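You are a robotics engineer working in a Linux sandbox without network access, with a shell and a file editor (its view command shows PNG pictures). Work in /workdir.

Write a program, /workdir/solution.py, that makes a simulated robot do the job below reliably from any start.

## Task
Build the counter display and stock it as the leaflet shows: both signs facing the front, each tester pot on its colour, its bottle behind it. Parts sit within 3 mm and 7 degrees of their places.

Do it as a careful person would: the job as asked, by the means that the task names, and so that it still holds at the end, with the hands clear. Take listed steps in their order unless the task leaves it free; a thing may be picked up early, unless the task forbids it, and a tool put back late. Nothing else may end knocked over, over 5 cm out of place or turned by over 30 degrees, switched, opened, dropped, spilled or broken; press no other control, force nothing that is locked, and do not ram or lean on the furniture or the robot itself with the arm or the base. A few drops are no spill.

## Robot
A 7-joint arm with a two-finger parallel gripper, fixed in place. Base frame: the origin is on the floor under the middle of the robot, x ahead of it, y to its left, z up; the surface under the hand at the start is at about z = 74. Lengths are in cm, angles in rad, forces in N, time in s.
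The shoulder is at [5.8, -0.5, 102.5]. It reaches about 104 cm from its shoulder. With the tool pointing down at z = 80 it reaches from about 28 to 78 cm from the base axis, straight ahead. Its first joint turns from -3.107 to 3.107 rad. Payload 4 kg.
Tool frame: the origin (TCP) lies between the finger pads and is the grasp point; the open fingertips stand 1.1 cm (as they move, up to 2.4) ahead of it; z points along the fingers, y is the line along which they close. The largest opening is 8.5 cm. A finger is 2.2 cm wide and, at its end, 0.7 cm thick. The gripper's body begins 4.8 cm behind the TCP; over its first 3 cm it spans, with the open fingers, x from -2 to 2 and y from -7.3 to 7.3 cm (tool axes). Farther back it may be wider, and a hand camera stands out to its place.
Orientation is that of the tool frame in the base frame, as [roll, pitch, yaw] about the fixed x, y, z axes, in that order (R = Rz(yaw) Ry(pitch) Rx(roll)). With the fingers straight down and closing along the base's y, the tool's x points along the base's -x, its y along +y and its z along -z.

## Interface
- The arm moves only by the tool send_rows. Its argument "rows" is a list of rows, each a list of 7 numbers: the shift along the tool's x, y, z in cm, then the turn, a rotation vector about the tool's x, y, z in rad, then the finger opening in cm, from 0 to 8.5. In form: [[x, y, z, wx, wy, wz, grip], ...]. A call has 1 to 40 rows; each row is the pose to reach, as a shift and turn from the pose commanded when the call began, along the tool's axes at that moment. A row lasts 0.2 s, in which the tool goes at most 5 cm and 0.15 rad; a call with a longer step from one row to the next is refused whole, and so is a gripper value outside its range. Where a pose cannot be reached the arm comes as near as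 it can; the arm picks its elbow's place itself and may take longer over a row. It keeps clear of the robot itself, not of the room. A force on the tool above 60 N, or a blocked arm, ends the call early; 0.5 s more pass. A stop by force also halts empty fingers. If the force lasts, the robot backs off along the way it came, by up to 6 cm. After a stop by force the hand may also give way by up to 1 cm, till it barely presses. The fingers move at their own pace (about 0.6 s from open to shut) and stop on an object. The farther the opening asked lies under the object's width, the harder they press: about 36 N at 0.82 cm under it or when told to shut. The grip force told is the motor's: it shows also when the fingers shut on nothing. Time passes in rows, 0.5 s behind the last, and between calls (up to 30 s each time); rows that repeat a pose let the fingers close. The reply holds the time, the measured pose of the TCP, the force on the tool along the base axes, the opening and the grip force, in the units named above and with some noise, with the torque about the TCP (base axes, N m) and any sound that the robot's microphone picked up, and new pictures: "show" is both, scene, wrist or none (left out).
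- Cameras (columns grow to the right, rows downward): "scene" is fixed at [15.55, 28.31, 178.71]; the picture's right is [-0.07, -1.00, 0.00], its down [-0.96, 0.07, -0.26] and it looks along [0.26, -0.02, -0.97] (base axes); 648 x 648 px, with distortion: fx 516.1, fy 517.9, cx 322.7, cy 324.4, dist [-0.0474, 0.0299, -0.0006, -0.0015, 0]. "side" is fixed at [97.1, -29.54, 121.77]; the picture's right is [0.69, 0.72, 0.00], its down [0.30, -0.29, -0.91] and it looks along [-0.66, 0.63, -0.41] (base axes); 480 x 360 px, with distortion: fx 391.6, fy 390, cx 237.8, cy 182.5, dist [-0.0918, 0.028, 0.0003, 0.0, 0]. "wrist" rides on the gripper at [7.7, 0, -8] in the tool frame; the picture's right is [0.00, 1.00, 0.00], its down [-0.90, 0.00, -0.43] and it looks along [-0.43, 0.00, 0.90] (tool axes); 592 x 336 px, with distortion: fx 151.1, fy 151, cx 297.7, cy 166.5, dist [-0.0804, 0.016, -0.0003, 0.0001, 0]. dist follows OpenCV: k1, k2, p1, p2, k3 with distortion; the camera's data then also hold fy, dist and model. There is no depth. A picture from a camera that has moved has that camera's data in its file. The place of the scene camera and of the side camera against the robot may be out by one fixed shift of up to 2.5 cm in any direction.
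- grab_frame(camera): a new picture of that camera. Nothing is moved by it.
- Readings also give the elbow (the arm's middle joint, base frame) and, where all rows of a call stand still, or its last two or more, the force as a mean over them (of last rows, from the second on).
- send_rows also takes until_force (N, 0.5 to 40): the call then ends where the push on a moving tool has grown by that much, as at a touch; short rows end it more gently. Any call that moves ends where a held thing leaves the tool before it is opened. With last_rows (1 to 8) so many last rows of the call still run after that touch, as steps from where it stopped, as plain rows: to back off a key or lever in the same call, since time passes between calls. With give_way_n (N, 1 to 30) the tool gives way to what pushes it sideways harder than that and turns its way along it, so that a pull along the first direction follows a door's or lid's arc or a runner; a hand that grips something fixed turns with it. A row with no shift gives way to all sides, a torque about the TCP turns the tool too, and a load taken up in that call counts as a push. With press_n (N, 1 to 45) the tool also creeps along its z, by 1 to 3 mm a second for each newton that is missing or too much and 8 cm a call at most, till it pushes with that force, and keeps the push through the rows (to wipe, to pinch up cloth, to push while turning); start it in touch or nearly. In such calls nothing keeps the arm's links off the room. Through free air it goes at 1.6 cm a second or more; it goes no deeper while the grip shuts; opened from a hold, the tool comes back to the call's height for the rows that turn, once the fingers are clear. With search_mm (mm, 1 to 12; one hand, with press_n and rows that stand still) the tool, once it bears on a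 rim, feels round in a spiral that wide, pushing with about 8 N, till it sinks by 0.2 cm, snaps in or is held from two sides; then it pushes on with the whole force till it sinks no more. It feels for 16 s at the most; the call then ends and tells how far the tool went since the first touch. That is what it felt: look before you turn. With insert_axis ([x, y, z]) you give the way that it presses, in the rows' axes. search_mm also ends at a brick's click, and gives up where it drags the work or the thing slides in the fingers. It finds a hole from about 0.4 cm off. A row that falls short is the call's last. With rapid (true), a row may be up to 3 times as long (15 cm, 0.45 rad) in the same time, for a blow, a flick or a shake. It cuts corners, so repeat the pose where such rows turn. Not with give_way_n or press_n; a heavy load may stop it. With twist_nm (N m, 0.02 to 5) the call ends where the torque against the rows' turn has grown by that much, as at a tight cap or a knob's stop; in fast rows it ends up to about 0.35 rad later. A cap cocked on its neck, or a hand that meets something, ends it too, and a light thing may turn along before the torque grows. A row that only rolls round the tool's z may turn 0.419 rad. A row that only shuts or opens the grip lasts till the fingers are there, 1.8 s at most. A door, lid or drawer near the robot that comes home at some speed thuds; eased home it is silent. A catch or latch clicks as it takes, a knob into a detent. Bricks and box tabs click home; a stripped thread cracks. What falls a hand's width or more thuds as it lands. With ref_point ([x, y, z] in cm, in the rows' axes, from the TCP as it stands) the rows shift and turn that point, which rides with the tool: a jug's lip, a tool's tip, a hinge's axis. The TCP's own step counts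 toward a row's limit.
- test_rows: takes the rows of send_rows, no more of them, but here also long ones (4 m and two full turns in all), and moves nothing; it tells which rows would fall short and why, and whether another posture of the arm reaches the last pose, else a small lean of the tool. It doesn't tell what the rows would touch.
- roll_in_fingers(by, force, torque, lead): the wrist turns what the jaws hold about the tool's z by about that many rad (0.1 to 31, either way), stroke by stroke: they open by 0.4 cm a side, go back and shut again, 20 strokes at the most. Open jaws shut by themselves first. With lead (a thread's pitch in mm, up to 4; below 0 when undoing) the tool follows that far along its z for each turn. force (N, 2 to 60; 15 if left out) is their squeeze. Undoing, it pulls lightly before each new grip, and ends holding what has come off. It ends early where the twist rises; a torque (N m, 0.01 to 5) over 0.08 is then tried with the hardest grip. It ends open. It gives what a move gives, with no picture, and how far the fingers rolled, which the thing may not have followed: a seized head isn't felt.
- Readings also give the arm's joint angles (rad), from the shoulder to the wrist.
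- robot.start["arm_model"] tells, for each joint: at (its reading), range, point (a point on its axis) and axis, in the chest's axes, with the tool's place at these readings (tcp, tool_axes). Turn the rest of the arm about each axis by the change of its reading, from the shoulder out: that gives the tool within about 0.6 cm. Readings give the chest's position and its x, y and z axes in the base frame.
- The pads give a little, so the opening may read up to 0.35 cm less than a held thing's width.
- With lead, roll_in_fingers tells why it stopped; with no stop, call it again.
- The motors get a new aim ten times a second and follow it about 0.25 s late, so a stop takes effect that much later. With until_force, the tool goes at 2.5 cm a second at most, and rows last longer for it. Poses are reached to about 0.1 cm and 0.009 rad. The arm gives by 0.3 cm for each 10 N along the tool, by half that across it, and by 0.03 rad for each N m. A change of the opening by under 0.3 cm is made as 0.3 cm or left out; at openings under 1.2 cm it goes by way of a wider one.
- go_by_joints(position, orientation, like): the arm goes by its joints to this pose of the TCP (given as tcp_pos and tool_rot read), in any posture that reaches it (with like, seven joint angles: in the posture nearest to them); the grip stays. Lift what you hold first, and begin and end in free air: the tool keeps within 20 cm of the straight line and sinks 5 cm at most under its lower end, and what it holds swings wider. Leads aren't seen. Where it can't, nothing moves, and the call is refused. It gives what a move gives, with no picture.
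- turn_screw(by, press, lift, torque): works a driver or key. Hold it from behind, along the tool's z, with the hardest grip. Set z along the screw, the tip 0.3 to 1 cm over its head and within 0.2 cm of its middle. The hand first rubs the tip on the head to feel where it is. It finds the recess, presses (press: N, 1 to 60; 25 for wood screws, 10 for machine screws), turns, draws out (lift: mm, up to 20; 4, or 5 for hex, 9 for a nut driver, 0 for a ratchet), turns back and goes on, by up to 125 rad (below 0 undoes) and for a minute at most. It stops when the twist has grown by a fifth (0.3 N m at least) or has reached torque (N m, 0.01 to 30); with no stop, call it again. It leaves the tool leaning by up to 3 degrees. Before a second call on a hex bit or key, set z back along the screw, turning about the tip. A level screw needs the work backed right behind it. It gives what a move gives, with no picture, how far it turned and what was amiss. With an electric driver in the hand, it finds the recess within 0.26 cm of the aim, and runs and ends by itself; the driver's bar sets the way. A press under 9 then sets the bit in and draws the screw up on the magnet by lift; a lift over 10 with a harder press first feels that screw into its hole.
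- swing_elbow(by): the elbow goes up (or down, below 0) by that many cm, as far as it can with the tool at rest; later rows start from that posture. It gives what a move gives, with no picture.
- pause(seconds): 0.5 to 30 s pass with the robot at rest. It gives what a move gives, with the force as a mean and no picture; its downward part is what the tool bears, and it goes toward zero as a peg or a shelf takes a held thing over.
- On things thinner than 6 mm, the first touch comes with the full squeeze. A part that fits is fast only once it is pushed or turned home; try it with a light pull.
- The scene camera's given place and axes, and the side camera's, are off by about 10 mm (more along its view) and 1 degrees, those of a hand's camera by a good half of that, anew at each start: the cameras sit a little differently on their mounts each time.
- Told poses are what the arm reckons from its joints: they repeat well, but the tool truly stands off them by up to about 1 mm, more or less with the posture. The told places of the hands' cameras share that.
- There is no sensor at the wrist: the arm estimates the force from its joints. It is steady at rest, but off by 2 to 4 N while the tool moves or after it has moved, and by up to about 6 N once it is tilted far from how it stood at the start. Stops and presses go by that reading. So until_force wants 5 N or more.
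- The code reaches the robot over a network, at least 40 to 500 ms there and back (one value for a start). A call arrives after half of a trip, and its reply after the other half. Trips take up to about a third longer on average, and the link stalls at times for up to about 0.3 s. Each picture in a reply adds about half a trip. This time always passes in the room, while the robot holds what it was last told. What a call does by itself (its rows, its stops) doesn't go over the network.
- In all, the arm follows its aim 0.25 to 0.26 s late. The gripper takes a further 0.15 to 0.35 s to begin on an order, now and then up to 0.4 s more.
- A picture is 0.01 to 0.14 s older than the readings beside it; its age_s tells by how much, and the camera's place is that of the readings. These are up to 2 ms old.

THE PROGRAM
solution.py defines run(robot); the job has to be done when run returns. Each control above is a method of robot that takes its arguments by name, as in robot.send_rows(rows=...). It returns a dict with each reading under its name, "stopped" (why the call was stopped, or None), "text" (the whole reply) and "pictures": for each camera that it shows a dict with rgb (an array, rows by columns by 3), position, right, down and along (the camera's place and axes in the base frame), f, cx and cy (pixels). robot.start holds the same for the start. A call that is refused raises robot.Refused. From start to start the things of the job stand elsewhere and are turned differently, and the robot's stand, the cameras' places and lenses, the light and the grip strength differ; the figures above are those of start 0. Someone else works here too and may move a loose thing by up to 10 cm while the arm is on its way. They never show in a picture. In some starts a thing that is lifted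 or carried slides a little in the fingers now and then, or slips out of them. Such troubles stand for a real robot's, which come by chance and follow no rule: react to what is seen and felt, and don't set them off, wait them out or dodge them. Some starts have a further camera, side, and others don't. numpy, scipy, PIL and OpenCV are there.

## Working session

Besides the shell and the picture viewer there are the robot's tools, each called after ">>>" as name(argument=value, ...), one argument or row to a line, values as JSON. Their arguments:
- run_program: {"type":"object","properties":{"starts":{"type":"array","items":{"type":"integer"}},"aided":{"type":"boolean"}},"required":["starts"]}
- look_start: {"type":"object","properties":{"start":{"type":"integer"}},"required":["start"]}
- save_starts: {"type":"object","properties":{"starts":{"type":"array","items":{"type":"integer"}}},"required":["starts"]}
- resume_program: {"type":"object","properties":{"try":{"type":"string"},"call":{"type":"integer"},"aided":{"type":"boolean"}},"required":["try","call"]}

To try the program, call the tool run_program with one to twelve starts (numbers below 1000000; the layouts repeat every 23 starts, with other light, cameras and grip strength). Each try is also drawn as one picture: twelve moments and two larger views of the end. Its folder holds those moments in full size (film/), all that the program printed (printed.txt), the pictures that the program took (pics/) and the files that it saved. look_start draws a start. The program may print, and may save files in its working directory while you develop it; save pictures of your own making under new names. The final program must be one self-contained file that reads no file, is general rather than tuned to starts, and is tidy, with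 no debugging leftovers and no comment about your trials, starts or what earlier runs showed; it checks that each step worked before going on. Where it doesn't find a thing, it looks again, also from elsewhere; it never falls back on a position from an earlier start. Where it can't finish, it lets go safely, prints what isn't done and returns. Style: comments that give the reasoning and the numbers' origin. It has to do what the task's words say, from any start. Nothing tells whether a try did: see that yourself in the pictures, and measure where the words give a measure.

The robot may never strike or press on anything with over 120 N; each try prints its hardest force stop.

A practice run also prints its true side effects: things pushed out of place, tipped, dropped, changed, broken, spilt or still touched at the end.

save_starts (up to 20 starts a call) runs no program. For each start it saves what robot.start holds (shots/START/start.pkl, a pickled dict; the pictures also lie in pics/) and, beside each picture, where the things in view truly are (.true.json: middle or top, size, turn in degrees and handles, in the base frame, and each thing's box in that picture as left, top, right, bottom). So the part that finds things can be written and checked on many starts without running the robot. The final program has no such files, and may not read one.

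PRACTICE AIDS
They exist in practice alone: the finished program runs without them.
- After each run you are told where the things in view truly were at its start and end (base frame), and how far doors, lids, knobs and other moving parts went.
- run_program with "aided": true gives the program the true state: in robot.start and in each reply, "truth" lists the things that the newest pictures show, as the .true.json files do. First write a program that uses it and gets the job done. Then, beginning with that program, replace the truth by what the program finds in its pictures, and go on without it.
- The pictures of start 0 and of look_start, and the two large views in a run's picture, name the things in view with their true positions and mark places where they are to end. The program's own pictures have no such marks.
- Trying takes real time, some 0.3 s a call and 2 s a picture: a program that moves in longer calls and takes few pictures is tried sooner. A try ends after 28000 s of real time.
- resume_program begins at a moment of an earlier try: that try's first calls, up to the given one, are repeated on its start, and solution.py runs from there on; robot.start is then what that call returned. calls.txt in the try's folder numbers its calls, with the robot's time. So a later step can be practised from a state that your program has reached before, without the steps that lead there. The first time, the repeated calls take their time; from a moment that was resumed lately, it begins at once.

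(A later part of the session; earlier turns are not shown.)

```bash
cd /workdir/dev; cat p4_bench.py
```

```text
# ---------------------------------------------------------------- knowing what is where

TABLE = 74.0  # as told; the base's fitted pose gives the exact height
TRAY = 0.4  # the height of a tray's floor

# Doubts in a pose, in cm along and rad about its axes.
UNCORRECTED = (2, 2, 2, 0.03, 0.03, 0.1)  # as seen by the camera with its told data
LEVEL = (1, 1, 0.05, 0.003, 0.003, 0.1)  # of a thing that stands level at a known height
FIXED = (1e-3,) * 6
NUDGED = (0.1, 0.1, 0.05, 0.003, 0.003, 0.01)  # of one that was measured a moment ago
TUMBLED = (2, 2, 0.7, 0.25, 0.25, 0.3)  # of one that has fallen
ASKEW = (0.5, 0.5, 0.15, 0.04, 0.04, 0.1)  # of such a one that has been found
SLID = (0.08, 0.04, 0.12, 0.003, 0.06, 0.003)  # in the tool's axes: between the pads a thing can only slide
FROM_AFAR = (8, 5, 3, 2, 1.5)  # pixels within which edges are sought, round by round; 8 are 1 cm at 19 cm

# floor: height of the part's foot over the table in its tray; sunk: its depth in its holder there;
# rests: its other ways to lie; proof: the least sum of outline score and edge support for a find.
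Looks = collections.namedtuple("Looks", "floor sunk rests proof")
ON_SIDE, ON_FACE, OVERTURNED = pose(pitch=np.pi / 2), pose(roll=np.pi / 2), pose(pitch=np.pi)
LOOKS = {
    SIDE: Looks(0.6, 1.05, [ON_SIDE], 1.0),
    STEP: Looks(TRAY, 0, [], 1.0),
    HEADER: Looks(0.6, 1.05, [ON_FACE, inv(ON_FACE)], 0.95),
    SIGN: Looks(0.6, 1.05, [ON_FACE, inv(ON_FACE), ON_SIDE], 1.0),
    POT: Looks(TRAY, 0, [ON_SIDE, OVERTURNED], 0.65),
    BOTTLE: Looks(TRAY, 0, [ON_SIDE, OVERTURNED], 0.65),
}


def resting(shape, turn, height):
    """The shape so turned, with its middle over the origin and its lowest point at that height."""
    points = apply(turn, shape.skin)
    low = 0 if turn[2, 2] > 0.99 else points[:, 2].min()
    return pose((*-apply(turn, shape.half[2] * UP)[:2], height - low)) @ turn


def upside_down(shape):
    return pose(shape.height * UP) @ OVERTURNED


def is_on_end(shape, place):
    return shape is SIGN and abs(place[2, 0]) > 0.7


class Bench:
    """What stands where on the table, and the looks and free moves that keep this up to date."""

    def __init__(self, robot):
        self.robot, self.arm = robot, Arm(robot)
        self.base, self.table = Thing(BASE), TABLE
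        self.sides = [Thing(SIDE), Thing(SIDE)]
        self.step, self.header, self.sign = Thing(STEP), Thing(HEADER), Thing(SIGN)
        self.bottles, self.pots = [Thing(BOTTLE) for _ in range(5)], [Thing(POT) for _ in range(5)]
        self.parts = [self.step, self.header, self.sign, *self.sides, *self.pots, *self.bottles]
        self.held = self.in_hand = None
        self.leaflet = None
        self.strip = self.away = None  # the step's place in its tray; the way along the trays, away from the robot
        self.bumps = []  # where the fingertips have met something that has no model, such as a tray's rim

    def others(self, *but):
        return [t for t in (self.base, *self.parts) if t.place is not None and t not in but]

    def riders(self, host):
        """All that has been put on the host, and on those in turn."""
        return [rider for t in self.parts if t.host is host for rider in (t, *self.riders(t))]

    def relocate(self, thing, place):
        for rider in self.riders(thing):
            rider.place = place @ inv(thing.place) @ rider.place
        thing.place = place

    def lose(self, thing):
        if thing.place is not None:
            thing.last, thing.place, thing.host = thing.place, None, None

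    # ------------------------------------------------------------ keeping clear

    def clearance(self, tools, opening, but=None):
        """The gap around the hand at these poses."""
        return self.gap(np.vstack([apply(tool, hand_shape(round(opening, 1)).skin) for tool in tools]), but)

    def gap(self, points, but=None):
        """The least distance, up to 3 cm, from the points to the room. What is lost counts where it was last."""
        least = min(3.0, points[:, 2].min() - self.table, self.leaflet.distance(points).min() if self.leaflet else 3.0)
        lost = [Thing(t.shape, t.last) for t in self.parts if t.place is None and t.last is not None]
        for thing in self.others(self.held, but) + lost + self.bumps:
            near = norm(points - thing.middle, axis=1) < norm(thing.shape.half) + 3
            if near.any():
                least = min(least, thing.distance(points[near]).min())
        return least

    def room(self, tool, opening):
        """The gap around the hand and what it holds; that has to pass 0.5 cm higher, over the trays' holders."""
        gap = self.clearance([tool], opening)
        if self.held:
            load = apply(tool @ self.in_hand, self.held.shape.skin)
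            gap = min(gap, self.gap(load), load[:, 2].min() - self.table - 0.5)
        return gap

    def climb(self, tool, rise, opening):
        """Goals that lead up from the pose without losing room: straight up, or else first aside. None if none do."""
        arm, need = self.arm, min(self.room(tool, opening), 1) - 0.1
        for shift in (np.zeros(3), *4 * around(8), *8 * around(8)):
            aside = arm.within_reach(pose(shift) @ tool)
            goals = [aside] * bool(shift.any()) + [arm.within_reach(raised(aside, rise))]
            if arm.reaches(goals[-1]) and all(self.room(step, opening) > need for step in arm.path(tool, goals, 1.5)):
                return goals
        return None

    def is_free(self, start, goal, opening):
        """Whether the straight way leaves 2 cm of room; near an end that has less, it has to gain from there."""
        way = [start, *self.arm.path(start, [goal], 2)]
        steps = [untwist(inv(a) @ b) for a, b in zip(way, way[1:])]
        gone = np.cumsum([0] + [max(norm(s[:3]), 10 * norm(s[3:])) for s in steps])
        needs = np.minimum(self.room(start, opening) + 0.3 * gone, self.room(goal, opening) + 0.3 * (gone[-1] - gone))
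        return all(self.room(tool, opening) > min(need, 2) - 0.1 for tool, need in zip(way, needs))

    def go(self, goal, grip=None, **options):
        """Goes up, across and down to the goal, on the lowest such way that is free."""
        opening, ends = max(self.arm.width, grip or 0), (self.arm.tool, self.arm.within_reach(goal))
        # An empty hand stays over a bottle's height, in case one has been moved into its way.
        rises = [(0 if self.held else max(self.table + 10 - end[2, 3], 0)) + np.arange(0, 26, 2.5) for end in ends]
        climb = functools.cache(lambda k, rise: self.climb(ends[k], rise, opening) if rise else [])
        for first, last in sorted(itertools.product(*rises), key=sum):
            up, down = climb(0, first), climb(1, last)
            if up is not None and down is not None and self.is_free([ends[0], *up][-1], [ends[1], *down][-1], opening):
                note("   go", first, len(up), last, len(down))  #D
                return self.move(*up, *down[::-1], ends[1], grip=grip, **options)
        raise Trouble("the hand has no free way")

    def move(self, *goals, **options):
        if not self.arm.move(*goals, **options):
            raise Trouble(self.arm.reply["stopped"] or "the arm fell short")

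    # ------------------------------------------------------------ looking

    def view(self):
        if self.held:
            self.held.place = self.arm.tool @ self.in_hand
        return self.arm.view()

    def look(self, goal, grip=0):
        self.go(goal, None if self.held else grip, rest=3, show="wrist")
        return self.view()

    def look_at(self, point, heading, lean, distance):
        """A view of the point, from farther off if the hand has no room or might meet a part whose place is unknown."""
        tallest = max([BOTTLE.height] + [t.shape.height for t in self.parts if t.place is None and t.last is not None])
        for distance in np.arange(distance, 50):
            goal = self.arm.within_reach(self.arm.aimed(point, heading, lean, distance))
            if self.room(goal, self.arm.width if self.held else 0) > 2 and goal[2, 3] > self.table + tallest + 4.5:
                break
        return self.look(goal)

    def look_round(self, point):
        """Three slanting views and one from above; between them they tell the height of what they show."""
        bearing = self.arm.bearing(point)
        turns = ((-2.1, 0.25), (-0.7, -0.25), (0.2, 0.25), (2.1, 0.25))
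        order = 1 if self.arm.winding(self.arm.tool) < 0 else -1
        return [self.look_at(point, bearing + turn, lean, 21) for turn, lean in turns[::order]]

    def look_over(self, bearing, turn=0.0, lean=-0.5, radius=40):
        """A wide view from 26 cm over the table, well over the tallest part."""
        at = self.arm.shoulder + radius * np.array([np.cos(bearing), np.sin(bearing), 0])
        return self.look(tool_pose((*at[:2], self.table + 26), bearing + turn, lean))

    def look_wide(self, middle):
        """Views of the table on both sides of the middle."""
        return [self.look_over(self.arm.bearing(middle) + d, turn, lean, radius) for d, turn, lean, radius in
                ((-0.5, 0, -0.5, 40), (-0.3, -1.5, -0.2, 52), (0.5, 0, -0.5, 40), (0.3, 1.5, -0.2, 52))]

    # ------------------------------------------------------------ the first survey

    def survey(self):
        """Finds the base, corrects the hand camera on it, reads its colours and finds the parts."""
        for _ in range(3):
            views, sightings = self.correct_camera()
            # They disagree if the base was moved between them.
            fits = [Fit(self.base, self.base.place, [view], FIXED, (1.5,)) for view, _ in sightings]
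            note("agree", np.array([f.support for f in fits]))  #D
            if len(fits) >= 5 and min(fit.support for fit in fits) > 0.65:
                break
        else:
            raise Halt("the views of the base do not agree")
        self.read_colours(views, [view for view, _ in sightings])
        if not self.spot(self.step, views, self.base.middle, 45):
            self.find(self.step)
        self.strip = pose(self.step.place[:3, 3], yaw_of(self.step.place))
        self.away = self.strip[:3, 0] * np.sign(self.strip[:3, 0] @ (self.base.middle - self.arm.shoulder))
        self.find_leaflet(views)
        for thing in self.parts:
            if thing is not self.step:
                self.spot(thing, views, self.base.middle, 45)

    def sight_base(self, view, middle, radius):
        """The view with the base's pose as it alone shows it, as a list of one or none."""
        fits = [Fit(self.base, guess, [view], UNCORRECTED, (14, 9, 5, 3, 2, 1.5))
                for guess, _ in candidates(self.base, pose(self.table * UP), [view], middle, radius, 3)]
        return [(view, fit.place) for fit in sorted(fits, key=lambda f: -f.support) if fit.support > 0.7][:1]

    def correct_camera(self):
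        """Gives the wide views, and the sightings of the base on which the camera was corrected."""
        arm, scene = self.arm, self.robot.start["pictures"]["scene"]
        arm.lens.correct(np.zeros(10))
        self.table = TABLE
        aim = scene["position"] + np.array(scene["along"]) * (TABLE - scene["position"][2]) / scene["along"][2]
        for shift in (0, -0.7, 0.7, -1.4, 1.4):
            view = self.look_over(arm.bearing(aim) + shift)
            first = self.sight_base(view, view.camera[:3, 3], 40)
            if first:
                break
        else:
            raise Halt("the base is nowhere to be seen")
        middle = first[0][1][:3, 3]
        views = [view, *self.look_wide(middle)]
        more = [sighting for view in views[1:] for sighting in self.sight_base(view, middle, 6)]
        self.base.place = calibrate(arm.lens, first + more)
        note("cal", arm.lens.fix, off_truth(self.base))  #D
        middle, sightings = self.base.middle, list(first)
        # From as near as shows the whole base, and from all round it.
        rounds = ((1.5, 0.45, 20), (1.5, -0.3, 19), (0, -0.2, 19), (-1.6, 0.1, 19), (-2.6, 0.45, 20))
        for turn, lean, distance in rounds:
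            view = self.look_at(middle, arm.bearing(middle) + turn, lean, distance)
            fit = Fit(self.base, self.base.place, [view], (1, 1, 1, 0.02, 0.02, 0.03), (7, 4, 2, 1.5))
            if fit.support > 0.7:
                sightings.append((view, fit.place))
        self.base.place = calibrate(arm.lens, sightings)
        self.table = self.base.place[2, 3]
        note("cal", len(sightings), arm.lens.fix, off_truth(self.base))  #D
        return views, sightings

    def read_colours(self, wide, close):
        """Takes the grey table and trays for white, then gives each tester the hue of its well's dot."""
        line = np.arange(-30, 31)
        ground = np.stack([*np.meshgrid(line, line), np.zeros((61, 61))], -1) + self.base.place[:3, 3]
        colours = np.vstack([view.sample(view.project(ground))[view.sees(ground)] for view in wide])
        colours = colours[colours.min(1) > 50]
        self.arm.lens.white *= np.median(colours / colours.mean(1, keepdims=True), axis=0)
        for i, (pot, bottle) in enumerate(zip(self.pots, self.bottles)):
            dot = apply(self.base.place, 0.4 * around(8) + [(i - 2) * PITCH, BASE_WELL_Y, 1])
            pot.hue = bottle.hue = np.angle(hue_of(colour_at(dot, close)))
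        note("hues", np.degrees([p.hue for p in self.pots]))  #D

    def find_leaflet(self, views):
        """The leaflet stands beyond the kit. If its foot is not clearly seen, it is taken to stand close behind it."""
        far = max((apply(t.place, t.shape.skin) @ self.away).max() for t in (self.base, self.step))
        edge = pose(self.base.place[:3, 3], np.arctan2(*self.away[1::-1]))
        edge = edge @ pose((far - self.base.middle @ self.away, 0, 0))
        foot, score = foot_line(views, edge, 42)
        note("leaflet", score, untwist(inv(edge) @ foot))  #D
        self.leaflet = Thing(LEAFLET, (foot if score > 0.45 else edge @ pose((5, 0, 0))) @ pose(pitch=0.33))

    # ------------------------------------------------------------ finding

    def shows(self, view, thing):
        """Whether enough of the thing's outline is in view to tell if it is there."""
        return Match(view, thing, thing.place, 1.5, self.others(thing)).expected >= 25

    def refit(self, thing, views, slack, least=0.45, reaches=(5, 3, 2, 1.5)):
        """Measures a thing anew where it should be. Tells whether it is there."""
        frame = pose(thing.place[:3, 3], yaw_of(thing.place))
        fit = Fit(thing, thing.place, views, slack, reaches, self.others(thing), frame)
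        note("fit", thing.shape.name, "sup", fit.support, fit.expected, "d", untwist(inv(thing.place) @ fit.place), off_truth(thing, fit.place))  #D
        if fit.support > least:
            self.relocate(thing, fit.place)
        return fit.support > least

    def slack_of(self, thing):
        """Where a loose thing may be off: in a holder a plate has play to lean, and a fallen thing is free."""
        if tilt_of(thing.place) > 0.2 or not thing.sunk and tilt_of(thing.place) > 0.02:
            return ASKEW
        slack = list(LEVEL)
        if thing.sunk:
            slack[4 if thing.shape is SIDE else 3] = 0.04
        return slack

    def guesses(self, thing, views, middle, radius, fallen):
        """Where these views show such a part, as it stands in its tray or, if `fallen`, in any way. Likeliest first."""
        shape, looks, others = thing.shape, LOOKS[thing.shape], self.others(thing)
        # Many white things look like a side's narrow top, so it needs more candidates.
        rests = [(np.eye(4), looks.floor, 20 if shape is SIDE else 8, False)]
        if fallen:
            levels = [TRAY / 2, BASE.height] + [STEP_TOP] * (self.step.host is not None)
            rests += [(turn, level, 3, True) for turn, level in itertools.product([np.eye(4), *looks.rests], levels)]
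        found = []
        for turn, level, count, free in rests:
            # Of an overturned pot only the white underside shows from above.
            sought = Thing(shape) if shape is POT and turn is OVERTURNED else thing
            places = candidates(sought, resting(shape, turn, self.table + level), views, middle, radius, count)
            if shape is BOTTLE and turn is ON_SIDE:  # only its edges tell its cap from its foot
                places += [(place @ upside_down(shape), score) for place, score in places]
            for place, score in places:
                guess = Thing(shape, place, thing.hue, 0 if free else looks.sunk)
                if free:
                    fit = Fit(guess, place, views, TUMBLED, FROM_AFAR, others, pose(guess.middle, yaw_of(place)))
                else:
                    fit = Fit(guess, place, views, self.slack_of(guess), others=others)
                # Freer guesses all fit a little better.
                guess.place, merit = fit.place, fit.support + score - 0.06 * free
                guess.log = (round(float(merit), 2), round(float(fit.support), 2), round(float(np.degrees(tilt_of(fit.place)))), fit.expected)  #D
                if merit > looks.proof and self.is_plausible(guess, views, others):
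                    found.append((merit, guess))
        found = [guess for _, guess in sorted(found, key=lambda pair: -pair[0])]
        note("spot", shape.name, [g.log for g in found[:3]], off_truth(thing, found[0].place) if found else "NONE")  #D
        return [g for k, g in enumerate(found) if all(norm(g.middle - better.middle) > 4 for better in found[:k])]

    def spot(self, thing, views, middle, radius, fallen=False):
        """Takes the likeliest guess for the part's pose. Tells whether there is one."""
        for guess in self.guesses(thing, views, middle, radius, fallen)[:1]:
            thing.place, thing.sunk = guess.place, guess.sunk
        return thing.place is not None

    def is_plausible(self, guess, views, others):
        """Within reach, not in the table nor in another thing nor a drawing on the leaflet, and of the right colour."""
        core = apply(guess.place, np.linspace(0.4, 0.9, 4)[:, None] * guess.shape.height * UP)
        return (norm((guess.middle - self.arm.shoulder)[:2]) < 92
                and apply(guess.place, guess.shape.skin)[:, 2].min() > self.table - 0.5
                and all(t.distance(core).min() > 0.15 for t in others)
                and not (self.leaflet and self.leaflet.distance(core).max() < -1)
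                and (guess.hue is None or has_its_hue(guess, guess.place, views, others)))

    def spot_base(self, views):
        """Looks for the base, with what is on it, within the 10 cm that it may have been moved."""
        base, fits = self.base, []
        for guess, _ in [(base.place, 0), *candidates(base, pose(self.table * UP), views, base.middle, 13, 5)]:
            riders = [Thing(t.shape, guess @ inv(base.place) @ t.place) for t in self.riders(base)]
            fits.append(Fit(base, guess, views, LEVEL, FROM_AFAR, riders + [self.held] * bool(self.held)))
        fit = best_fit(fits)
        note("base?", fit.support, fit.expected, off_truth(base, fit.place))  #D
        if fit.support > 0.65 and fit.expected > 80:
            self.relocate(base, fit.place)
            return True
        return False

    def find_base(self):
        middle = self.base.middle
        front = yaw_of(self.base.place) - np.pi / 2
        for heading, lean in ((front + 0.4, 0), (front - 1.2, -0.2), (front + 1.6, -0.2), (front + 2.7, -0.2)):
            if self.spot_base([self.look_at(middle, heading, lean, 28)]):
                return
        if not self.spot_base(self.look_wide(middle)):
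            raise Halt("the base is nowhere to be seen")

    def take_stock(self, views, middle):
        """Checks what else stands near the middle, as it may have been moved or knocked over too."""
        loose = [t for t in self.others(self.held) if t.host is None or t.hue is not None]
        near = [t for t in loose if norm((t.middle - middle)[:2]) < 16]
        moved = []
        for thing in near:
            fit = Fit(thing, thing.place, views, self.slack_of(thing), others=self.others(thing))
            if fit.expected > 80 and fit.support < 0.45:
                moved.append(thing)
        note("stock", len(near), [t.shape.name for t in moved])  #D
        if self.base in moved:
            moved.remove(self.base)
            self.spot_base(views)
        for thing in moved:
            self.lose(thing)
        for thing in moved:
            if not self.spot(thing, views, thing.last[:3, 3], 12, fallen=True):
                thing.place = thing.last  # an obstacle still; it is looked for when its turn comes

    def find_near(self, thing, point):
        """Looks for a part from close by. One that shows at the edge of these views gets views of its own."""
        for _ in range(2):
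            point = np.r_[point[:2], self.table + 2]
            views = self.look_round(point)
            self.take_stock(views, point)
            if not self.spot(thing, views, point, 14, fallen=True):
                break
            if norm((thing.middle - point)[:2]) < 8:
                return True
            point, thing.place = thing.middle, None
        return False

    def find(self, thing):
        """Looks for a part around its last place, then at what is most like it on the whole table."""
        self.lose(thing)
        if thing.last is None or not self.find_near(thing, thing.last[:3, 3]):
            guesses = self.guesses(thing, self.look_wide(self.base.middle), self.base.middle, 45, True)
            if not any(self.find_near(thing, guess.middle) for guess in guesses[:3]):
                raise Stuck("it is nowhere to be seen")

    def look_at_face(self, sign):
        heading = np.arctan2(*-sign.place[1::-1, 1])
        return self.look_at(sign.middle + 0.2 * sign.shape.height * UP, heading, 0.55, 16)

    def face(self, sign):
        """Looks at a sign's face, and at the other if this one is blank; turns its pose to have the print in front."""
        if (self.base.middle - sign.middle) @ sign.place[:3, 1] > 0:
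            sign.place = sign.place @ pose(yaw=np.pi)
        for _ in range(2):
            view = self.look_at_face(sign)
            if is_on_end(sign.shape, sign.place):
                # Either long edge may be its top, and the holder lets it lean by 0.45 rad about a point in the slot.
                pivot = pose((*sign.middle[:2], self.table + 1.1), np.arctan2(*sign.place[1::-1, 2]))
                places = [pivot @ pose(roll=lean) @ inv(pivot) @ sign.place @ turn
                          for lean in (0, -0.45, 0.45) for turn in (np.eye(4), upside_down(SIGN))]
                fits = [Fit(sign, place, [view], ASKEW, FROM_AFAR, self.others(sign), pivot) for place in places]
                note("on end", np.array([f.support for f in fits]))  #D
                sign.place = best_fit(fits).place
            there = self.refit(sign, [view], self.slack_of(sign), 0.4)
            note("print", print_on(sign, view, self.others(sign)))  #D
            if there and print_on(sign, view, self.others(sign)) > 0.05:
                return view
            sign.place = sign.place @ pose(yaw=np.pi)
        raise Trouble("its print is not to be seen")
```

```bash
cd /workdir/dev; sed -n 1,345p p5_job.py
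```

```text
# ---------------------------------------------------------------- the job

PINCH = 0.8  # from the fingertips to the point of the pads that is aimed at the part
SEATED = 0.22  # a part that stops this near its seat's height is in; with one end on the rim it is 0.4 cm higher

# width: between the fingers; opening: on the way in; loose: on the way out; low: height of the fingertips on
# the upright part; headings: of the tool on the part; turns: those that leave it as it was; depth: of its hole.
Handling = collections.namedtuple("Handling", "width opening loose low headings turns depth")
LEANS = (0, -0.15, 0.15, -0.3, 0.3, -0.42, 0.42, -0.55, 0.55)
SPINS = [pose(yaw=k * np.pi / 12) for k in range(24)]
FLIPS = [pose((0, 0, SIDE.height * k), yaw, np.pi * k) for k in (0, 1) for yaw in (0, np.pi)]
HANDLING = {
    # By its edges: across its faces the hand would be too wide to pass the header board behind it.
    SIDE: Handling(5.4, 6.4, 6.1, 3.3, [0], FLIPS, 1.0),
    STEP: Handling(5.6, 7.0, 6.3, 0.25, [0, np.pi], [np.eye(4)], 1.0),
    # It tips once it leans by 2.3 degrees (0.25 cm of foot under 6.3 cm); barely open fingers allow it only 1.
    HEADER: Handling(0.5, 2.6, 0.85, 9.5, [0, np.pi], [np.eye(4)], 1.0),
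    # The finger behind it has only 2 mm to spare to the middle pot.
    SIGN: Handling(0.4, 2.2, 0.85, 1.35, [0, np.pi], [np.eye(4)], 0.8),
    POT: Handling(3.4, 4.7, 4.1, 1.4, [0], SPINS, 0.8),
    # By its cap, which keeps the hand above the header board.
    BOTTLE: Handling(2.1, 3.8, 2.8, 5.3, [0], SPINS, 0.8),
}
# Ways to catch a fallen part: a frame on its axis whose y is the line of closing, and its width along that.
# End to end is for a part that has rolled up against something.
CATCHES = {
    SIDE: [(pose(3.25 * UP), 5.4), (pose(3.25 * UP) @ ON_FACE, 6.5)],
    # By its faces; or by its long edges, aiming at the face that lies on top.
    SIGN: [(pose(2.0 * UP), 0.4), *((pose((x, y, 1.45)) @ ON_FACE, 2.9) for x in (0, -2.5, 2.5) for y in (-0.2, 0.2))],
    POT: [(pose(1.8 * UP), 3.4), (pose(1.6 * UP) @ ON_FACE, 3.2)],
    BOTTLE: [(pose(3.4 * UP), 2.6), (pose(1.2 * UP), 2.6), (pose(6.2 * UP), 2.1), (pose(3.6 * UP) @ ON_FACE, 7.2)],
}
# Caught at 45 degrees and set down at 45 degrees the other way, a lying part stands.
SLANTS = (0, -0.3, 0.3, -0.55, 0.55, -0.8, 0.8)

# start: the part's pose; grasp: the tool's pose in the part's frame; bite: how far the tips pass the pinch.
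Plan = collections.namedtuple("Plan", "cost how start grasp bite goal", defaults=(None,) * 5)


def cheapest(plans):
    return min(plans, key=lambda plan: plan.cost, default=Plan(np.inf))


def points_down(tool):
    """Whether the fingers are within 60 degrees of plumb, and close on a line within 29 degrees of level."""
    return tool[2, 2] < -0.5 and abs(tool[2, 1]) < 0.48


def pinching(width):
    """The tool's pose relative to the point that its pads hold."""
    return pose((0, 0, PINCH - tip_ahead(width)))


def grasp_on(shape, heading, lean):
    """The tool's pose in the part's frame. A leaning finger's corner, 1.1 cm aside, stays as high as a level tip."""
    how = HANDLING[shape]
    height = how.low + PINCH * np.cos(lean) + 1.1 * abs(np.sin(lean))
    return tool_pose(height * UP, heading, lean) @ pinching(how.width)


def fingertips(tool, opening):
    """The corners of both fingers' ends, which are 2.2 cm wide and 0.7 cm thick."""
    corners = itertools.product((-1.1, 1.1), (0, 0.7), (-1, 1))
    return apply(tool, [(x, s * (opening / 2 + y), tip_ahead(opening)) for x, y, s in corners])


class Job(Bench):
    """The leaflet's steps, each with its checks and its ways back from trouble."""

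    def __init__(self, robot):
        super().__init__(robot)
        base, step = self.base, self.step

        def row(things, host, xs, y):
            return [(t, host, pose((x, y, host.shape.height - HANDLING[t.shape].depth))) for t, x in zip(things, xs)]

        wells = PITCH * np.arange(-2, 3)
        # In the leaflet's order: the part, what it goes into, and its pose in that.
        self.steps = (row(self.sides, base, (-SLOT_X, SLOT_X), BASE_SLOT_Y)
                      + [(step, base, pose((0, BASE_SLOT_Y, STEP_TOP - STEP.height)))]
                      + row([self.header], step, [0], STEP_GROOVE_Y) + row(self.bottles, step, wells, STEP_WELL_Y)
                      + row(self.pots, base, wells, BASE_WELL_Y) + row([self.sign], base, [0], BASE_GROOVE_Y))
        self.seats = {thing: seat for thing, _, seat in self.steps}
        self.taken = self.gripped = None

    # ------------------------------------------------------------ choosing a grasp

    def cost(self, tool, opening, thing, seen, lift):
        """What speaks against this pose of the hand at the thing: little room, a poor view of `seen`, a wound wrist."""
        arm = self.arm
        winding = abs(arm.winding(tool))
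        if not (points_down(tool) and winding <= 2.9 and arm.reaches(tool) and arm.reaches(backed(tool, lift))):
            return np.inf
        gaps = np.array([self.clearance([backed(tool, length)], opening, thing) for length in (0, 1.5, 4, 8)])
        if gaps.min() < 0.05:
            return np.inf
        hidden = 0
        if seen:
            view = arm.view_from(backed(tool, 0 if seen is thing else 3), opening)
            points = apply(seen.place, seen.shape.edges(apply(inv(seen.place), view.camera[:3, 3]))[0])
            points = points[norm((points - tool[:3, 3])[:, :2], axis=1) < 9]
            hidden = 1 - view.sees(points, self.others(seen, thing)).sum() / max(len(points), 1)
        return np.mean(0.5 / gaps) + 2 * hidden + max(winding - 2.3, 0) + 3 * abs(tool[2, 1])

    def approach(self, thing, how, start, tool):
        """A plan for taking the part at this pose of the tool, drawn back till the tips clear what lies under them."""
        floor = apply(start, thing.shape.skin)[:, 2].min()
        bite = PINCH * -tool[2, 2] + 1.1 * abs(tool[2, 0])
        while points_down(tool) and bite > 0.1:
            tips = np.vstack([fingertips(tool, opening) for opening in (how.width, how.opening)])
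            if tips[:, 2].min() > floor + 0.1 - 3 * abs(tool[2, 1]) and self.gap(tips, thing) > 0.1:
                cost = self.cost(tool, how.opening, thing, thing, self.over(thing, tool, how.width) + 1)
                return Plan(cost, how, start, inv(start) @ tool, bite)
            tool, bite = backed(tool, 0.05), bite - 0.05
        return Plan(np.inf)

    def aim(self, plan, thing, goals, host=None):
        """The plan with the goal that suits its grasp best. Each goal comes with a cost of its own."""
        best = Plan(np.inf)
        for extra, goal in goals:
            if plan.cost + extra < best.cost:
                cost = plan.cost + extra + self.cost(goal @ plan.grasp, plan.how.loose, thing, host, 4)
                best = cheapest([best, plan._replace(cost=cost, goal=goal)])
        return best

    def turned(self, thing, goal):
        return [(0, goal @ turn) for turn in HANDLING[thing.shape].turns]

    def plan(self, thing, goal, host):
        """The best way to carry a part that stands about upright into its seat, or None."""
        how, best = HANDLING[thing.shape], Plan(np.inf)
        starts = [thing.place @ turn for turn in how.turns if tilt_of(thing.place @ turn) < 0.6]
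        for lean, heading in itertools.product(LEANS, how.headings):
            if abs(lean) + 0.4 < best.cost:
                grasp = grasp_on(thing.shape, heading, lean)
                take = cheapest(self.approach(thing, how, start, start @ grasp) for start in starts)
                take = take._replace(cost=take.cost + abs(lean))
                if take.cost < best.cost:
                    best = cheapest([best, self.aim(take, thing, self.turned(thing, goal), host)])
        if best.cost < np.inf:  #D
            note("plan", thing.shape.name, best.cost, "lean", angles_of(best.grasp)[1], "wind", self.arm.winding(best.start @ best.grasp), self.arm.winding(best.goal @ best.grasp))  #D
        return best if best.cost < np.inf else None

    def spares(self, thing):
        """Poses on flat, free spots: where the step lay in its tray or, till that is taken, on the base."""
        if self.step.home is None:
            return [self.base.place @ pose((0, 3.3, BASE.height)) @ spin for spin in SPINS[::2]]
        if thing is self.step:
            return [self.strip @ spin for spin in SPINS[::12]]
        spots = [self.strip @ pose((x, 0, 0)) for x in (0, -8, 8)]
        free = [spot for spot in spots if self.gap(apply(spot, 2 * around(8) + 3 * UP), thing) > 2.5]
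        return [spot @ spin for spot in free for spin in SPINS[::2]]

    def stages(self, thing):
        """Goals on the spare spots: upright or, at the cost of more moves, lying; best so that it can be stood up.

        A flat sign is caught by its long edges, and one finger would end up under its foot. So it is first stood
        on end in a side's empty holder, where it can be taken by its faces.
        """
        shape, spots = thing.shape, self.spares(thing)
        goals = [(0, spot) for spot in spots]
        if shape is SIGN:
            spots = [pose(side.home[:3, 3], yaw_of(side.home) + yaw)
                     for side in self.sides if side.host and side.home is not None for yaw in (-np.pi / 2, np.pi / 2)]
        for spot, turn in itertools.product(spots, (ON_SIDE, inv(ON_SIDE))):
            goal = spot @ resting(shape, turn, 0)
            tools = [backed(goal @ grasp_on(shape, heading, lean), 1) for heading in (0, np.pi) for lean in SLANTS[-2:]]
            costs = [self.cost(tool, HANDLING[shape].opening, thing, None, 3) for tool in tools]
            goals.append((3 + min(5, *costs), goal))
        return goals

    def plan_rescue(self, thing):
        """The best way to carry a fallen or hemmed-in part to the spare spot, or None."""
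        place, takes = thing.place, []
        if not thing.shape.is_round:
            starts = [place @ turn for turn in HANDLING[thing.shape].turns[::2]]
        elif abs(place[2, 2]) > 0.95:
            starts = [place @ turn for turn in SPINS[:12:2]]
        else:  # spun so that its y is level
            starts = [place @ pose(yaw=np.arctan2(place[2, 1], place[2, 0]))]
        for start, (frame, width), side, lean in itertools.product(starts, CATCHES[thing.shape], (1, -1), SLANTS):
            how = HANDLING[thing.shape]._replace(width=width, opening=width + 1.2, loose=width + 0.7)
            x, y, z = side * (start @ frame)[:3, 1]
            tool = tool_pose((start @ frame)[:3, 3], np.arctan2(x, -y), 0, -np.arcsin(np.clip(z, -1, 1)))
            take = self.approach(thing, how, start, tool @ pose(pitch=lean) @ pinching(width))
            if take.cost < np.inf:
                takes.append(take._replace(cost=take.cost + abs(lean) + 2 * max(0.6 - take.bite, 0)))
        best, goals = Plan(np.inf), self.stages(thing)
        for take in sorted(takes, key=lambda plan: plan.cost):
            worthwhile = [(extra, goal) for extra, goal in goals if take.cost + extra + 0.3 < best.cost]
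            best = cheapest([best, self.aim(take, thing, worthwhile)])
        if best.cost < np.inf:  #D
            note("STAGE", thing.shape.name, best.cost, "takes", len(takes), "w", best.how.width, "bite", best.bite, "lean", angles_of(best.start @ best.grasp)[1:], angles_of(best.goal @ best.grasp)[1], "tilt", np.degrees(tilt_of(best.start)), np.degrees(tilt_of(best.goal)))  #D
        return best if best.cost < np.inf else None

    # ------------------------------------------------------------ taking

    def fetch(self, thing, host, seat):
        """Takes the part; if no grasp suits, it or the base is first put handier. Gives the seat, turned to suit."""
        staged = False
        for _ in range(7):
            views = [self.face(thing)] if thing.shape in SIGNS and abs(thing.place[2, 1]) < 0.55 else []
            plan = self.plan(thing, host.place @ seat, host)
            if plan:
                self.take(thing, plan, views)
                return inv(host.place) @ plan.goal
            plan = thing.shape in CATCHES and not staged and self.plan_rescue(thing)
            if plan:
                self.take(thing, plan, views)
                self.set_down(plan.goal)
                self.withdraw(thing)
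                if thing.shape is not SIGN:  # it may have rolled or toppled, and shows better here which end is which
                    self.find(thing)
                staged = tilt_of(thing.place) < 0.1
            elif tilt_of(thing.place) > 0.1:
                if not (thing.shape in CATCHES and self.drag(thing)):
                    break
            elif not self.draw_till(lambda: self.plan(thing, host.place @ seat, host), (2, 4, 7, 10)):
                break
        self.bumps = []
        raise Stuck("no grasp suits it")

    def drag(self, thing):
        """Draws a fallen part to where it has more room, under the shut fingertips. Tells whether they get at it."""
        arm, skin = self.arm, apply(thing.place, thing.shape.skin)
        obstacles = [*self.others(thing), *self.bumps, self.leaflet]
        shift = max(3.5 * around(12), key=lambda shift: sum(min(3, *(t.distance(skin + k * shift).min()
                                                                     for t in obstacles)) for k in (0.2, 0.5, 1)))
        top = np.r_[thing.middle[:2], skin[norm((skin - thing.middle)[:, :2], axis=1) < 1.5, 2].max()]
        tools = [pose(top) @ spin @ tool_pose((0, 0, 0), 0, lean) @ pose(-tip_ahead(0) * UP)
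                 for spin in SPINS for lean in LEANS[:5]]
        costs = [sum(self.cost(pose(k * shift + 0.4 * UP) @ tool, 0, thing, None, 4) for k in (0, 1))
                 + tilt_of(tool @ OVERTURNED) for tool in tools]
        note("DRAG", shift, min(costs))  #D
        if min(costs) == np.inf:
            return False
        tool = tools[np.argmin(costs)]
        self.go(raised(tool, 3), 0)
        arm.move(raised(tool, -1.5), pace=0.3, until_force=6)
        arm.move(pose(shift) @ arm.tool, pace=0.25, press_n=6, insert_axis=(-arm.tool[2, :3]).tolist())
        self.move(raised(arm.tool, 4), pace=1)
        thing.place = pose(shift) @ thing.place
        self.find(thing)
        return True

    def over(self, thing, tool, width):
        """How far the hand has to draw back for its tips to be level with the thing's top."""
        return apply(thing.place, thing.shape.skin)[:, 2].max() - fingertips(tool, width)[:, 2].min()

    def take(self, thing, plan, views):
        arm, how, grasp = self.arm, plan.how, plan.grasp
        thing.place = plan.start
        over, slack = self.over(thing, thing.place @ grasp, how.width), self.slack_of(thing)
        # From above a bottle's height: what stands around may have been moved since it was last seen.
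        hover = max(over + 3, self.table + 10.5 - (thing.place @ grasp)[2, 3])
        views.append(self.look(backed(thing.place @ grasp, hover), how.opening))
        if not self.refit(thing, views[-1:], slack):
            raise Trouble("it is not where it was")
        tool = thing.place @ grasp
        self.move(backed(tool, over + 1), rest=1)
        # Where there is little to hold, the tips feel for the floor: that is surer than its height as seen.
        if not arm.move(backed(tool, -0.8 * (plan.bite < 0.6)), pace=0.5, until_force=8, rest=3, show="wrist"):
            bump = Shape("bump", [Solid((0, 0, tip_ahead(how.opening) + 0.5), (2.2, 0.7, 1))])
            self.bumps += [Thing(bump, arm.tool @ pose((0, s * (how.opening / 2 + 0.35), 0))) for s in (-1, 1)]
            # The tips come forward as they shut.
            self.move(backed(arm.tool, tip_ahead(how.width) - tip_ahead(how.opening) + 0.1), rest=3, show="wrist")
        views.append(self.view())
        short = (arm.tool - tool)[2, 3]
        note("bite", plan.bite, plan.bite - short)  #D
        if plan.bite - short < 0.05:
            raise Trouble("the fingers met something")
        if self.shows(views[-1], thing):  # if it is hidden, the width of the grip will tell
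            if not (self.refit(thing, views[-1:], slack, 0.3) and self.refit(thing, views, slack, 0.4)):
                raise Trouble("it is not between the fingers")
        self.grip(thing, plan._replace(grasp=inv(thing.place) @ backed(thing.place @ grasp, short)))

    def grip(self, thing, plan):
        """Shuts the fingers on the thing, measures how it sits in them and lifts it."""
        arm, how, grasp = self.arm, plan.how, plan.grasp
        aside = apply(inv(arm.tool), (thing.place @ grasp)[:3, 3])[0]
        if abs(aside) > 0.3:
            arm.move(pose(aside * arm.tool[:3, 0] * [1, 1, 0]) @ arm.tool, pace=0.3, until_force=8)
        arm.stay(6, grip=how.width - 1)
        note("closed", arm.width, arm.reply["finger_force"])  #D
        if abs(arm.width - how.width) > 0.3:
            raise Trouble("the fingers missed it")
        # The pads centre and square it; only where it sits along them is left to measure.
        off = untwist(inv(arm.tool) @ thing.place @ grasp)
        self.gripped = self.in_hand = twist(off * [1, 0, 1, 0, 1, 0]) @ inv(grasp)
        if thing.home is None:
            thing.home = arm.tool @ self.in_hand
        self.held, self.taken, self.bumps = thing, plan._replace(cost=0), []
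        self.move(backed(arm.tool, 2.5), pace=0.7, rest=0)
        thing.sunk, thing.host = 0, None

    def holds(self):
        return self.held and self.arm.width > self.taken.how.width - 0.25

    def check_hand(self, view):
        """Makes sure that the part is still held, and measures its foot's place if it has clearly moved in the grip.

        How far it has slid down hardly shows to a camera that looks along it, so that is left to touch.
        A sign that is held by its faces it sees edge on, which tells too little.
        """
        arm, thing = self.arm, self.held
        if not self.holds():
            raise Trouble("it slipped out")
        if self.taken.how.width < 1:
            return
        thing.place, others = arm.tool @ self.gripped, self.others(thing)
        pinch = arm.tool @ pose((tip_ahead(arm.width) - PINCH) * UP)
        unmoved = Fit(thing, thing.place, [view], FIXED, (1.5,), others)
        fit = best_fit(Fit(thing, raised(thing.place, -down), [view], SLID, others=others, frame=pinch)
                       for down in (0, 0.4, 0.8, 1.2))
        note("HAND", thing.shape.name, unmoved.support, fit.support, fit.expected, "foot", (fit.place - thing.place)[:3, 3], "r", untwist(inv(arm.tool) @ fit.place @ inv(self.gripped))[4], off_truth(thing), "w", arm.width)  #D
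        _HANDS.append((view.number, thing.shape.name, thing.place, [(t.shape.name, t.place) for t in others]))  #D
        if fit.support > max(0.55, unmoved.support + 0.15):
            thing.place = raised(fit.place, (thing.place - fit.place)[2, 3])
        self.in_hand = inv(arm.tool) @ thing.place

    # ------------------------------------------------------------ putting

    def sees_host(self, host, view, slack=(0.5, 0.5, 0.05, 0.003, 0.003, 0.03), least=0.62):
        """Measures the display in this view. The step's edges are faint against the base, so either will do."""
        seen = self.refit(self.base, [view], slack, least)
        if host is self.base:
            return seen
        if seen:  # the sides let the step sway along its length only; starting from there, errors do not add up
            seat = self.base.place @ self.seats[host]
            self.relocate(host, seat @ pose(((inv(seat) @ host.place)[0, 3], 0, 0)))
        return self.refit(host, [view], NUDGED if seen else slack, least - 0.07) or seen

    def holding_at(self, place, height=0.0):
        """The tool's pose at which the held part is that high over the place."""
        return raised(place, height) @ inv(self.in_hand)

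    def height_over(self, place):
        return (self.arm.tool @ self.in_hand - place)[2, 3]

    def lower(self, place, start):
        """Lowers the part from that height over the place till it touches; gives its height then."""
        self.arm.move(self.holding_at(place, start), self.holding_at(place, -1), pace=0.15, until_force=6)
        if not self.holds():
```

```bash
cd /workdir/dev; sed -n 346,665p p5_job.py
```

```text
            raise Trouble("it slipped out")
        return self.height_over(place)

    def hover(self, host, seat):
        """Brings the part over its seat, following the base if that was moved. Gives the seat, turned anew if so."""
        depth = HANDLING[self.held.shape].depth
        for _ in range(3):
            view = self.look(self.holding_at(host.place @ seat, depth + 3.5))
            self.check_hand(view)
            if self.sees_host(host, view):
                return seat
            note("HOST MOVED")  #D
            before = self.base.place
            self.find_base()
            if norm((self.base.place - before)[:3, 3]) < 0.5:
                break
            plan = self.aim(self.taken, self.held, self.turned(self.held, host.place @ seat), host)
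            if plan.cost == np.inf:
                self.put_aside()
                raise Trouble("the base was moved out of this grasp's reach")
            seat = inv(host.place) @ plan.goal
        self.go(self.holding_at(host.place @ seat, depth + 3.5))
        return seat

    def insert(self, place, aside):
        """Gets the part down to the bottom of its hole. `aside` is a place next to it, where it meets the rim."""
        arm, depth = self.arm, HANDLING[self.held.shape].depth
        # The holes have half a millimetre of play: most parts go straight in.
        height = self.lower(place, self.height_over(place))
        note("DOWN", height)  #D
        if height > SEATED:
            # It stands on the rim, or it has slid down in the fingers. A touch next to the hole tells which.
            self.move(self.holding_at(place, height + depth + 0.3), pace=0.4, rest=0)
            slid = max(self.lower(aside, height + depth + 0.3) - depth, 0)
            self.move(raised(arm.tool, 0.5), pace=0.4, rest=0)
            place = raised(place, slid)
            height = self.lower(place, depth + 0.5)
            note("FELT", slid, height)  #D
        if SEATED < height < depth + 0.6:
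            arm.stay(10, press_n=10, search_mm=4, insert_axis=(-arm.tool[2, :3]).tolist())
            note("SEARCHED", self.height_over(place), untwist(inv(place) @ arm.tool @ self.in_hand)[:2])  #D
        # A sign with one end down stands safely, and its offset shows better once it is let go.
        limit = 0.55 * depth if self.taken.how.width < 1 else SEATED
        if not (self.holds() and -0.6 < self.height_over(place) < limit):
            raise Trouble("it did not go in")

    def put(self, host, seat):
        thing, how = self.held, HANDLING[self.held.shape]
        seat = self.hover(host, seat)
        # The last look is from 1.6 cm over the rim, which leaves room for a part that has slid down in the fingers.
        near = self.holding_at(host.place @ seat, how.depth + 1.6)
        self.arm.move(near, pace=0.4, until_force=8, rest=3, show="wrist")
        view = self.view()
        self.check_hand(view)
        if not self.sees_host(host, view, NUDGED, 0.38):
            raise Trouble("the display is not where it was")
        self.insert(host.place @ seat, host.place @ pose((0, -0.6, 0)) @ seat)
        self.release(host.place @ seat)
        thing.host, thing.sunk = host, how.depth * (thing is not self.step)
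        view = self.withdraw(thing)
        if not self.sees_host(host, view, least=0.5):  # a search may have dragged the display along
            self.find_base()
        if thing.shape in SIGNS:  # edge on, it would not show whether both ends are down
            view = self.look_at_face(thing)
        if self.check_seat(thing, host.place @ seat, [view]).support < 0.35:
            raise Trouble("it is not to be seen in its place")

    def check_seat(self, thing, place, views):
        """The part's fit in its seat. A long part that rests with one end on the rim is noted as still to be put in."""
        shape, others = thing.shape, self.others(thing)
        # The tall header board is upright or leans against a wall of its groove.
        leans, sway = ((0, -0.065, 0.065), 0.02) if shape is HEADER else ((0,), 0.01)

        def fit_at(place, *slack):
            return best_fit(Fit(thing, place @ pose(roll=lean), views, slack, others=others) for lean in leans)

        fit = fit_at(place, 0.1, 0.1, 0.05, sway, 0.01, 0.01)
        note("SEAT", shape.name, fit.support, fit.expected, np.degrees(tilt_of(fit.place)), off_truth(thing, fit.place))  #D
        if shape in (STEP, *SIGNS) and not self.riders(thing):
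            # It has then turned about the pads, which shifts its foot toward the high end.
            lift = HANDLING[shape].depth / 2
            turns = (-lift / shape.half[0], lift / shape.half[0])
            askew = best_fit(fit_at(place @ pose((-turn * shape.height, 0, lift), pitch=turn),
                                    0.4, 0.1, 0.05, sway, 0.005, 0.01) for turn in turns)
            note("ASKEW?", askew.support, untwist(inv(place) @ askew.place), off_truth(thing, askew.place))  #D
            if askew.support > max(fit.support + 0.15, 0.55):
                fit, thing.host = askew, None
        if shape is HEADER or not thing.host:
            thing.place = fit.place
        return fit

    def release(self, place):
        """Eases the touch and opens the fingers just clear of the part."""
        self.arm.move(raised(self.arm.tool, 0.1))
        self.arm.stay(5, grip=self.taken.how.loose)
        self.held.place, self.held = place, None

    def withdraw(self, thing):
        length = self.over(thing, self.arm.tool, self.arm.width) + 2
        self.move(backed(self.arm.tool, length), pace=1.5, rest=3, show="wrist")
        return self.view()

    def set_down(self, place):
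        self.go(raised(place, 4) @ inv(self.in_hand))
        self.check_hand(self.view())
        if is_on_end(self.held.shape, place):
            self.insert(place, place @ pose((0, 0.8, 0)))
        else:
            self.arm.move(raised(place, -1.5) @ inv(self.in_hand), pace=0.2, until_force=6)
        self.release(place)

    def put_aside(self):
        """Lets go of the held part on the spare spot or, if it would not stand there, where it came from."""
        thing = self.held
        plan = self.aim(self.taken, thing, self.stages(thing) if thing.shape in CATCHES else [])
        self.set_down(thing.home if plan.goal is None else plan.goal)
        self.withdraw(thing)

    def settle(self):
        """Stands a part that has slid on the spare spot, where it rights itself, and grips it anew."""
        thing, grasp = self.held, self.taken.grasp
        place = self.aim(self.taken, thing, [(0, spot) for spot in self.spares(thing)]).goal
        if place is not None:
            note("SETTLE")  #D
            self.set_down(place)
            views, along, slack = [self.view()], self.arm.tool[:3, 0] * [1, 1, 0], (0.5, 0.5, 0.03, 0.01, 0.01, 0.01)
            thing.place = best_fit(Fit(thing, pose(shift * along) @ place, views, slack, FROM_AFAR, self.others(thing))
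                                   for shift in (-1, 0, 1)).place
            self.move(thing.place @ grasp, pace=0.3)
            self.grip(thing, self.taken)

    # ------------------------------------------------------------ the base

    def make_room(self):
        """Draws the base nearer if a seat that is still open is out of reach or too near the leaflet."""
        def suits(thing, host, seat):
            place = (self.base.place @ self.seats[host] if host is self.step else self.base.place) @ seat
            hand = hand_shape(HANDLING[thing.shape].opening).skin
            tools = (place @ grasp_on(thing.shape, heading, lean) for lean in LEANS[:3] for heading in (0, np.pi))
            return any(self.arm.reaches(raised(tool, 4)) and self.leaflet.distance(apply(tool, hand)).min() > 0.3
                       for tool in tools)

        self.draw_till(lambda: all(suits(*step) for step in self.steps if step[0].host is None), np.arange(0, 14, 0.5))

    def draw_till(self, suits, lengths):
        """Draws the base by the first of these lengths at which it suits. Tells whether there is one."""
        place = self.base.place
        for length in lengths:
            self.relocate(self.base, pose(-length * self.away) @ place)
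            enough = suits()
            self.relocate(self.base, place)
            if enough:
                if length:
                    self.draw_base(length + 0.25)
                return True
        return False

    def draw_base(self, length):
        """Draws the base toward the robot, along the trays, with the shut fingers in an empty well."""
        arm = self.arm
        note("DRAW", length)  #D
        wells = [apply(self.base.place, (k * PITCH, BASE_WELL_Y, BASE.height - 0.55)) for k in (0, -1, 1)]
        tools = [pose(well) @ spin @ tool_pose(tip_ahead(0) * UP, 0) for well in wells for spin in SPINS]
        costs = [self.cost(tool, 0, self.base, self.base, 5) + k // len(SPINS) for k, tool in enumerate(tools)]
        if min(costs) == np.inf:
            return
        in_base = inv(self.base.place) @ tools[np.argmin(costs)]
        if not self.sees_host(self.base, self.look(raised(self.base.place @ in_base, 5))):
            self.find_base()
            raise Trouble("the base is not where it was")
        tool = self.base.place @ in_base
        self.move(raised(tool, 1.5))
        if arm.move(tool, pace=0.3, until_force=8):
            # The fingers have about 0.6 cm of play in the well.
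            arm.move(pose(-(length + 0.6) * self.away) @ tool, pace=0.3, until_force=25)
            arm.move(pose(0.4 * self.away) @ arm.tool)
        self.move(raised(arm.tool, 5), pace=1.5)
        self.relocate(self.base, pose((arm.tool - tool)[:3, 3] * [1, 1, 0]) @ self.base.place)
        self.find_base()

    # ------------------------------------------------------------ step by step

    def is_seated(self, thing, host, seat):
        """A part in its hole cannot be a millimetre aside; one that is not stands 0.8 cm higher, or elsewhere."""
        off = inv(host.place @ seat) @ thing.place
        high_end = abs(off[2, 3]) + abs(off[2, 0]) * thing.shape.half[0]
        right_way_round = thing is not self.step or off[0, 0] > 0
        return norm(off[:2, 3]) < 0.4 and high_end < 0.5 and tilt_of(off) < 0.1 and right_way_round

    def recover(self, thing):
        """Gets the hand free after trouble. A part that is not held any more has to be looked for."""
        arm = self.arm
        if self.holds():
            self.move(raised(arm.tool, 3), pace=1)
            return
        if self.held:
            place = arm.tool @ self.in_hand
            thing.place, self.held = raised(place, self.table - place[2, 3]), None
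        elif arm.grip < arm.width - 0.2:
            arm.stay(5, grip=arm.width + 0.7)
        self.lose(thing)
        if arm.tool[2, 3] < self.table + 22:
            self.move(arm.within_reach(raised(arm.tool, 8)), pace=1.5)

    def fit_in(self, thing, host, seat):
        """Gets one part into its seat. Gives what kept it from that, or None."""
        trouble, turned, misses, self.bumps = None, None, 0, []
        for _ in range(12):
            try:
                if trouble:
                    self.recover(thing)
                if self.held and turned is None:  # it was on its way to the spare spot
                    self.put_aside()
                if self.held:
                    self.find_base()
                    misses += 1
                    if misses % 2 == 0:
                        self.settle()
                else:
                    if thing.place is None:
                        self.find(thing)
                    if self.is_seated(thing, host, seat):
                        thing.host = host
                        return None
                    turned = None
                    self.make_room()
                    turned = self.fetch(thing, host, seat)
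                self.put(host, turned)
                if thing.host:
                    return None
                trouble = None
            except Trouble as error:
                note("TROUBLE", thing.shape.name, str(error)[:70], self.arm.tool[:3, 3], off_truth(thing, self.arm.tool))  #D
                trouble, before = error, trouble
                if isinstance(trouble, Stuck) and isinstance(before, Stuck):
                    break
        self.let_go(thing)
        return trouble or "it stays on the rim with one end"

    def let_go(self, thing):
        """Gives a part up: it is set down if it is held, and stays an obstacle where it was last."""
        try:
            self.recover(thing)
            if self.held:
                self.put_aside()
        except Trouble:
            if self.held:
                self.arm.move(raised(self.arm.tool, self.table - self.arm.tool[2, 3]), pace=0.3, until_force=6)
                self.release(self.arm.tool @ self.in_hand)
                self.arm.move(raised(self.arm.tool, 10), pace=1.5)
        if thing.place is None:
            thing.place = thing.last

    def inspect(self):
        """Looks the display over from its front. Gives the parts that are not to be seen in their seats."""
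        front, middle = yaw_of(self.base.place) - np.pi / 2, apply(self.base.place, (0, 0, 6))
        views = [self.look_at(middle, front + turn, 0.35, 22) for turn in (-0.6, 0.6)]
        self.spot_base(views)
        amiss = []
        for thing, host, seat in self.steps:
            if thing.host:
                fit = self.check_seat(thing, host.place @ seat, views)
                bears = self.riders(thing) or thing in self.sides and self.step.host  # which proves that it is there
                if fit.expected > 40 and fit.support < 0.35 and not bears:
                    amiss.append(thing)
        return amiss

    def right_header(self):
        """Stands the header board up if it has tipped by the 4 degrees that its groove allows, which is 4 mm off."""
        header, step, how = self.header, self.step, HANDLING[HEADER]
        grasps = [self.seats[header] @ grasp_on(HEADER, heading, lean) for lean in LEANS for heading in how.headings]
        grasp = min(grasps, key=lambda grasp: self.cost(step.place @ grasp, 3.4, header, None, 5) + 3 * grasp[2, 2])
        for _ in range(5):
            view = self.look(raised(step.place @ grasp, 5), 3.4)
            if not self.sees_host(step, view, least=0.5):
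                self.find_base()
                continue
            self.check_seat(header, step.place @ self.seats[header], [view])
            if tilt_of(header.place) < 0.035:
                return
            note("RIGHT")  #D
            if self.arm.move(step.place @ grasp, pace=0.5, until_force=8):
                # In small stages, so that it is not flung over to the other side.
                for opening in (2.6, 1.9, 1.2, 0, how.loose):
                    self.arm.stay(4, grip=opening)
            self.move(raised(self.arm.tool, 5), pace=1, rest=10)
        print("Not done: the header board is in its groove, but may lean in it.")

    def build(self):
        """Does the steps in their order. Gives what could not be done."""
        self.survey()
        undone = {}
        for _ in range(3):
            for thing, host, seat in self.steps:
                if not thing.host:
                    note("=====", thing.shape.name)  #D
                    needs = self.sides if thing is self.step else [self.step] if host is self.step else []
                    ready = all(t.host for t in needs)
                    undone[thing] = self.fit_in(thing, host, seat) if ready else "what it rests on is missing"
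            for thing in self.inspect():
                self.lose(thing)
            if all(thing.host for thing in self.parts):
                break
        if self.header.host:
            self.right_header()
        return {thing: undone[thing] or "it has left its seat" for thing, _, _ in self.steps if not thing.host}


def run(robot):
    job = Job(robot)
    try:
        for thing, why in job.build().items():
            print(f"Not done: a {thing.shape.name} is not in its place; {why}.")
        job.look_over(job.arm.bearing(job.base.middle))
    except (Trouble, Halt) as trouble:
        if job.held:
            job.let_go(job.held)
        print(f"Not done: the display is not finished or not checked; {trouble}.")
    finally:  #D
        dump(job)  #D
```

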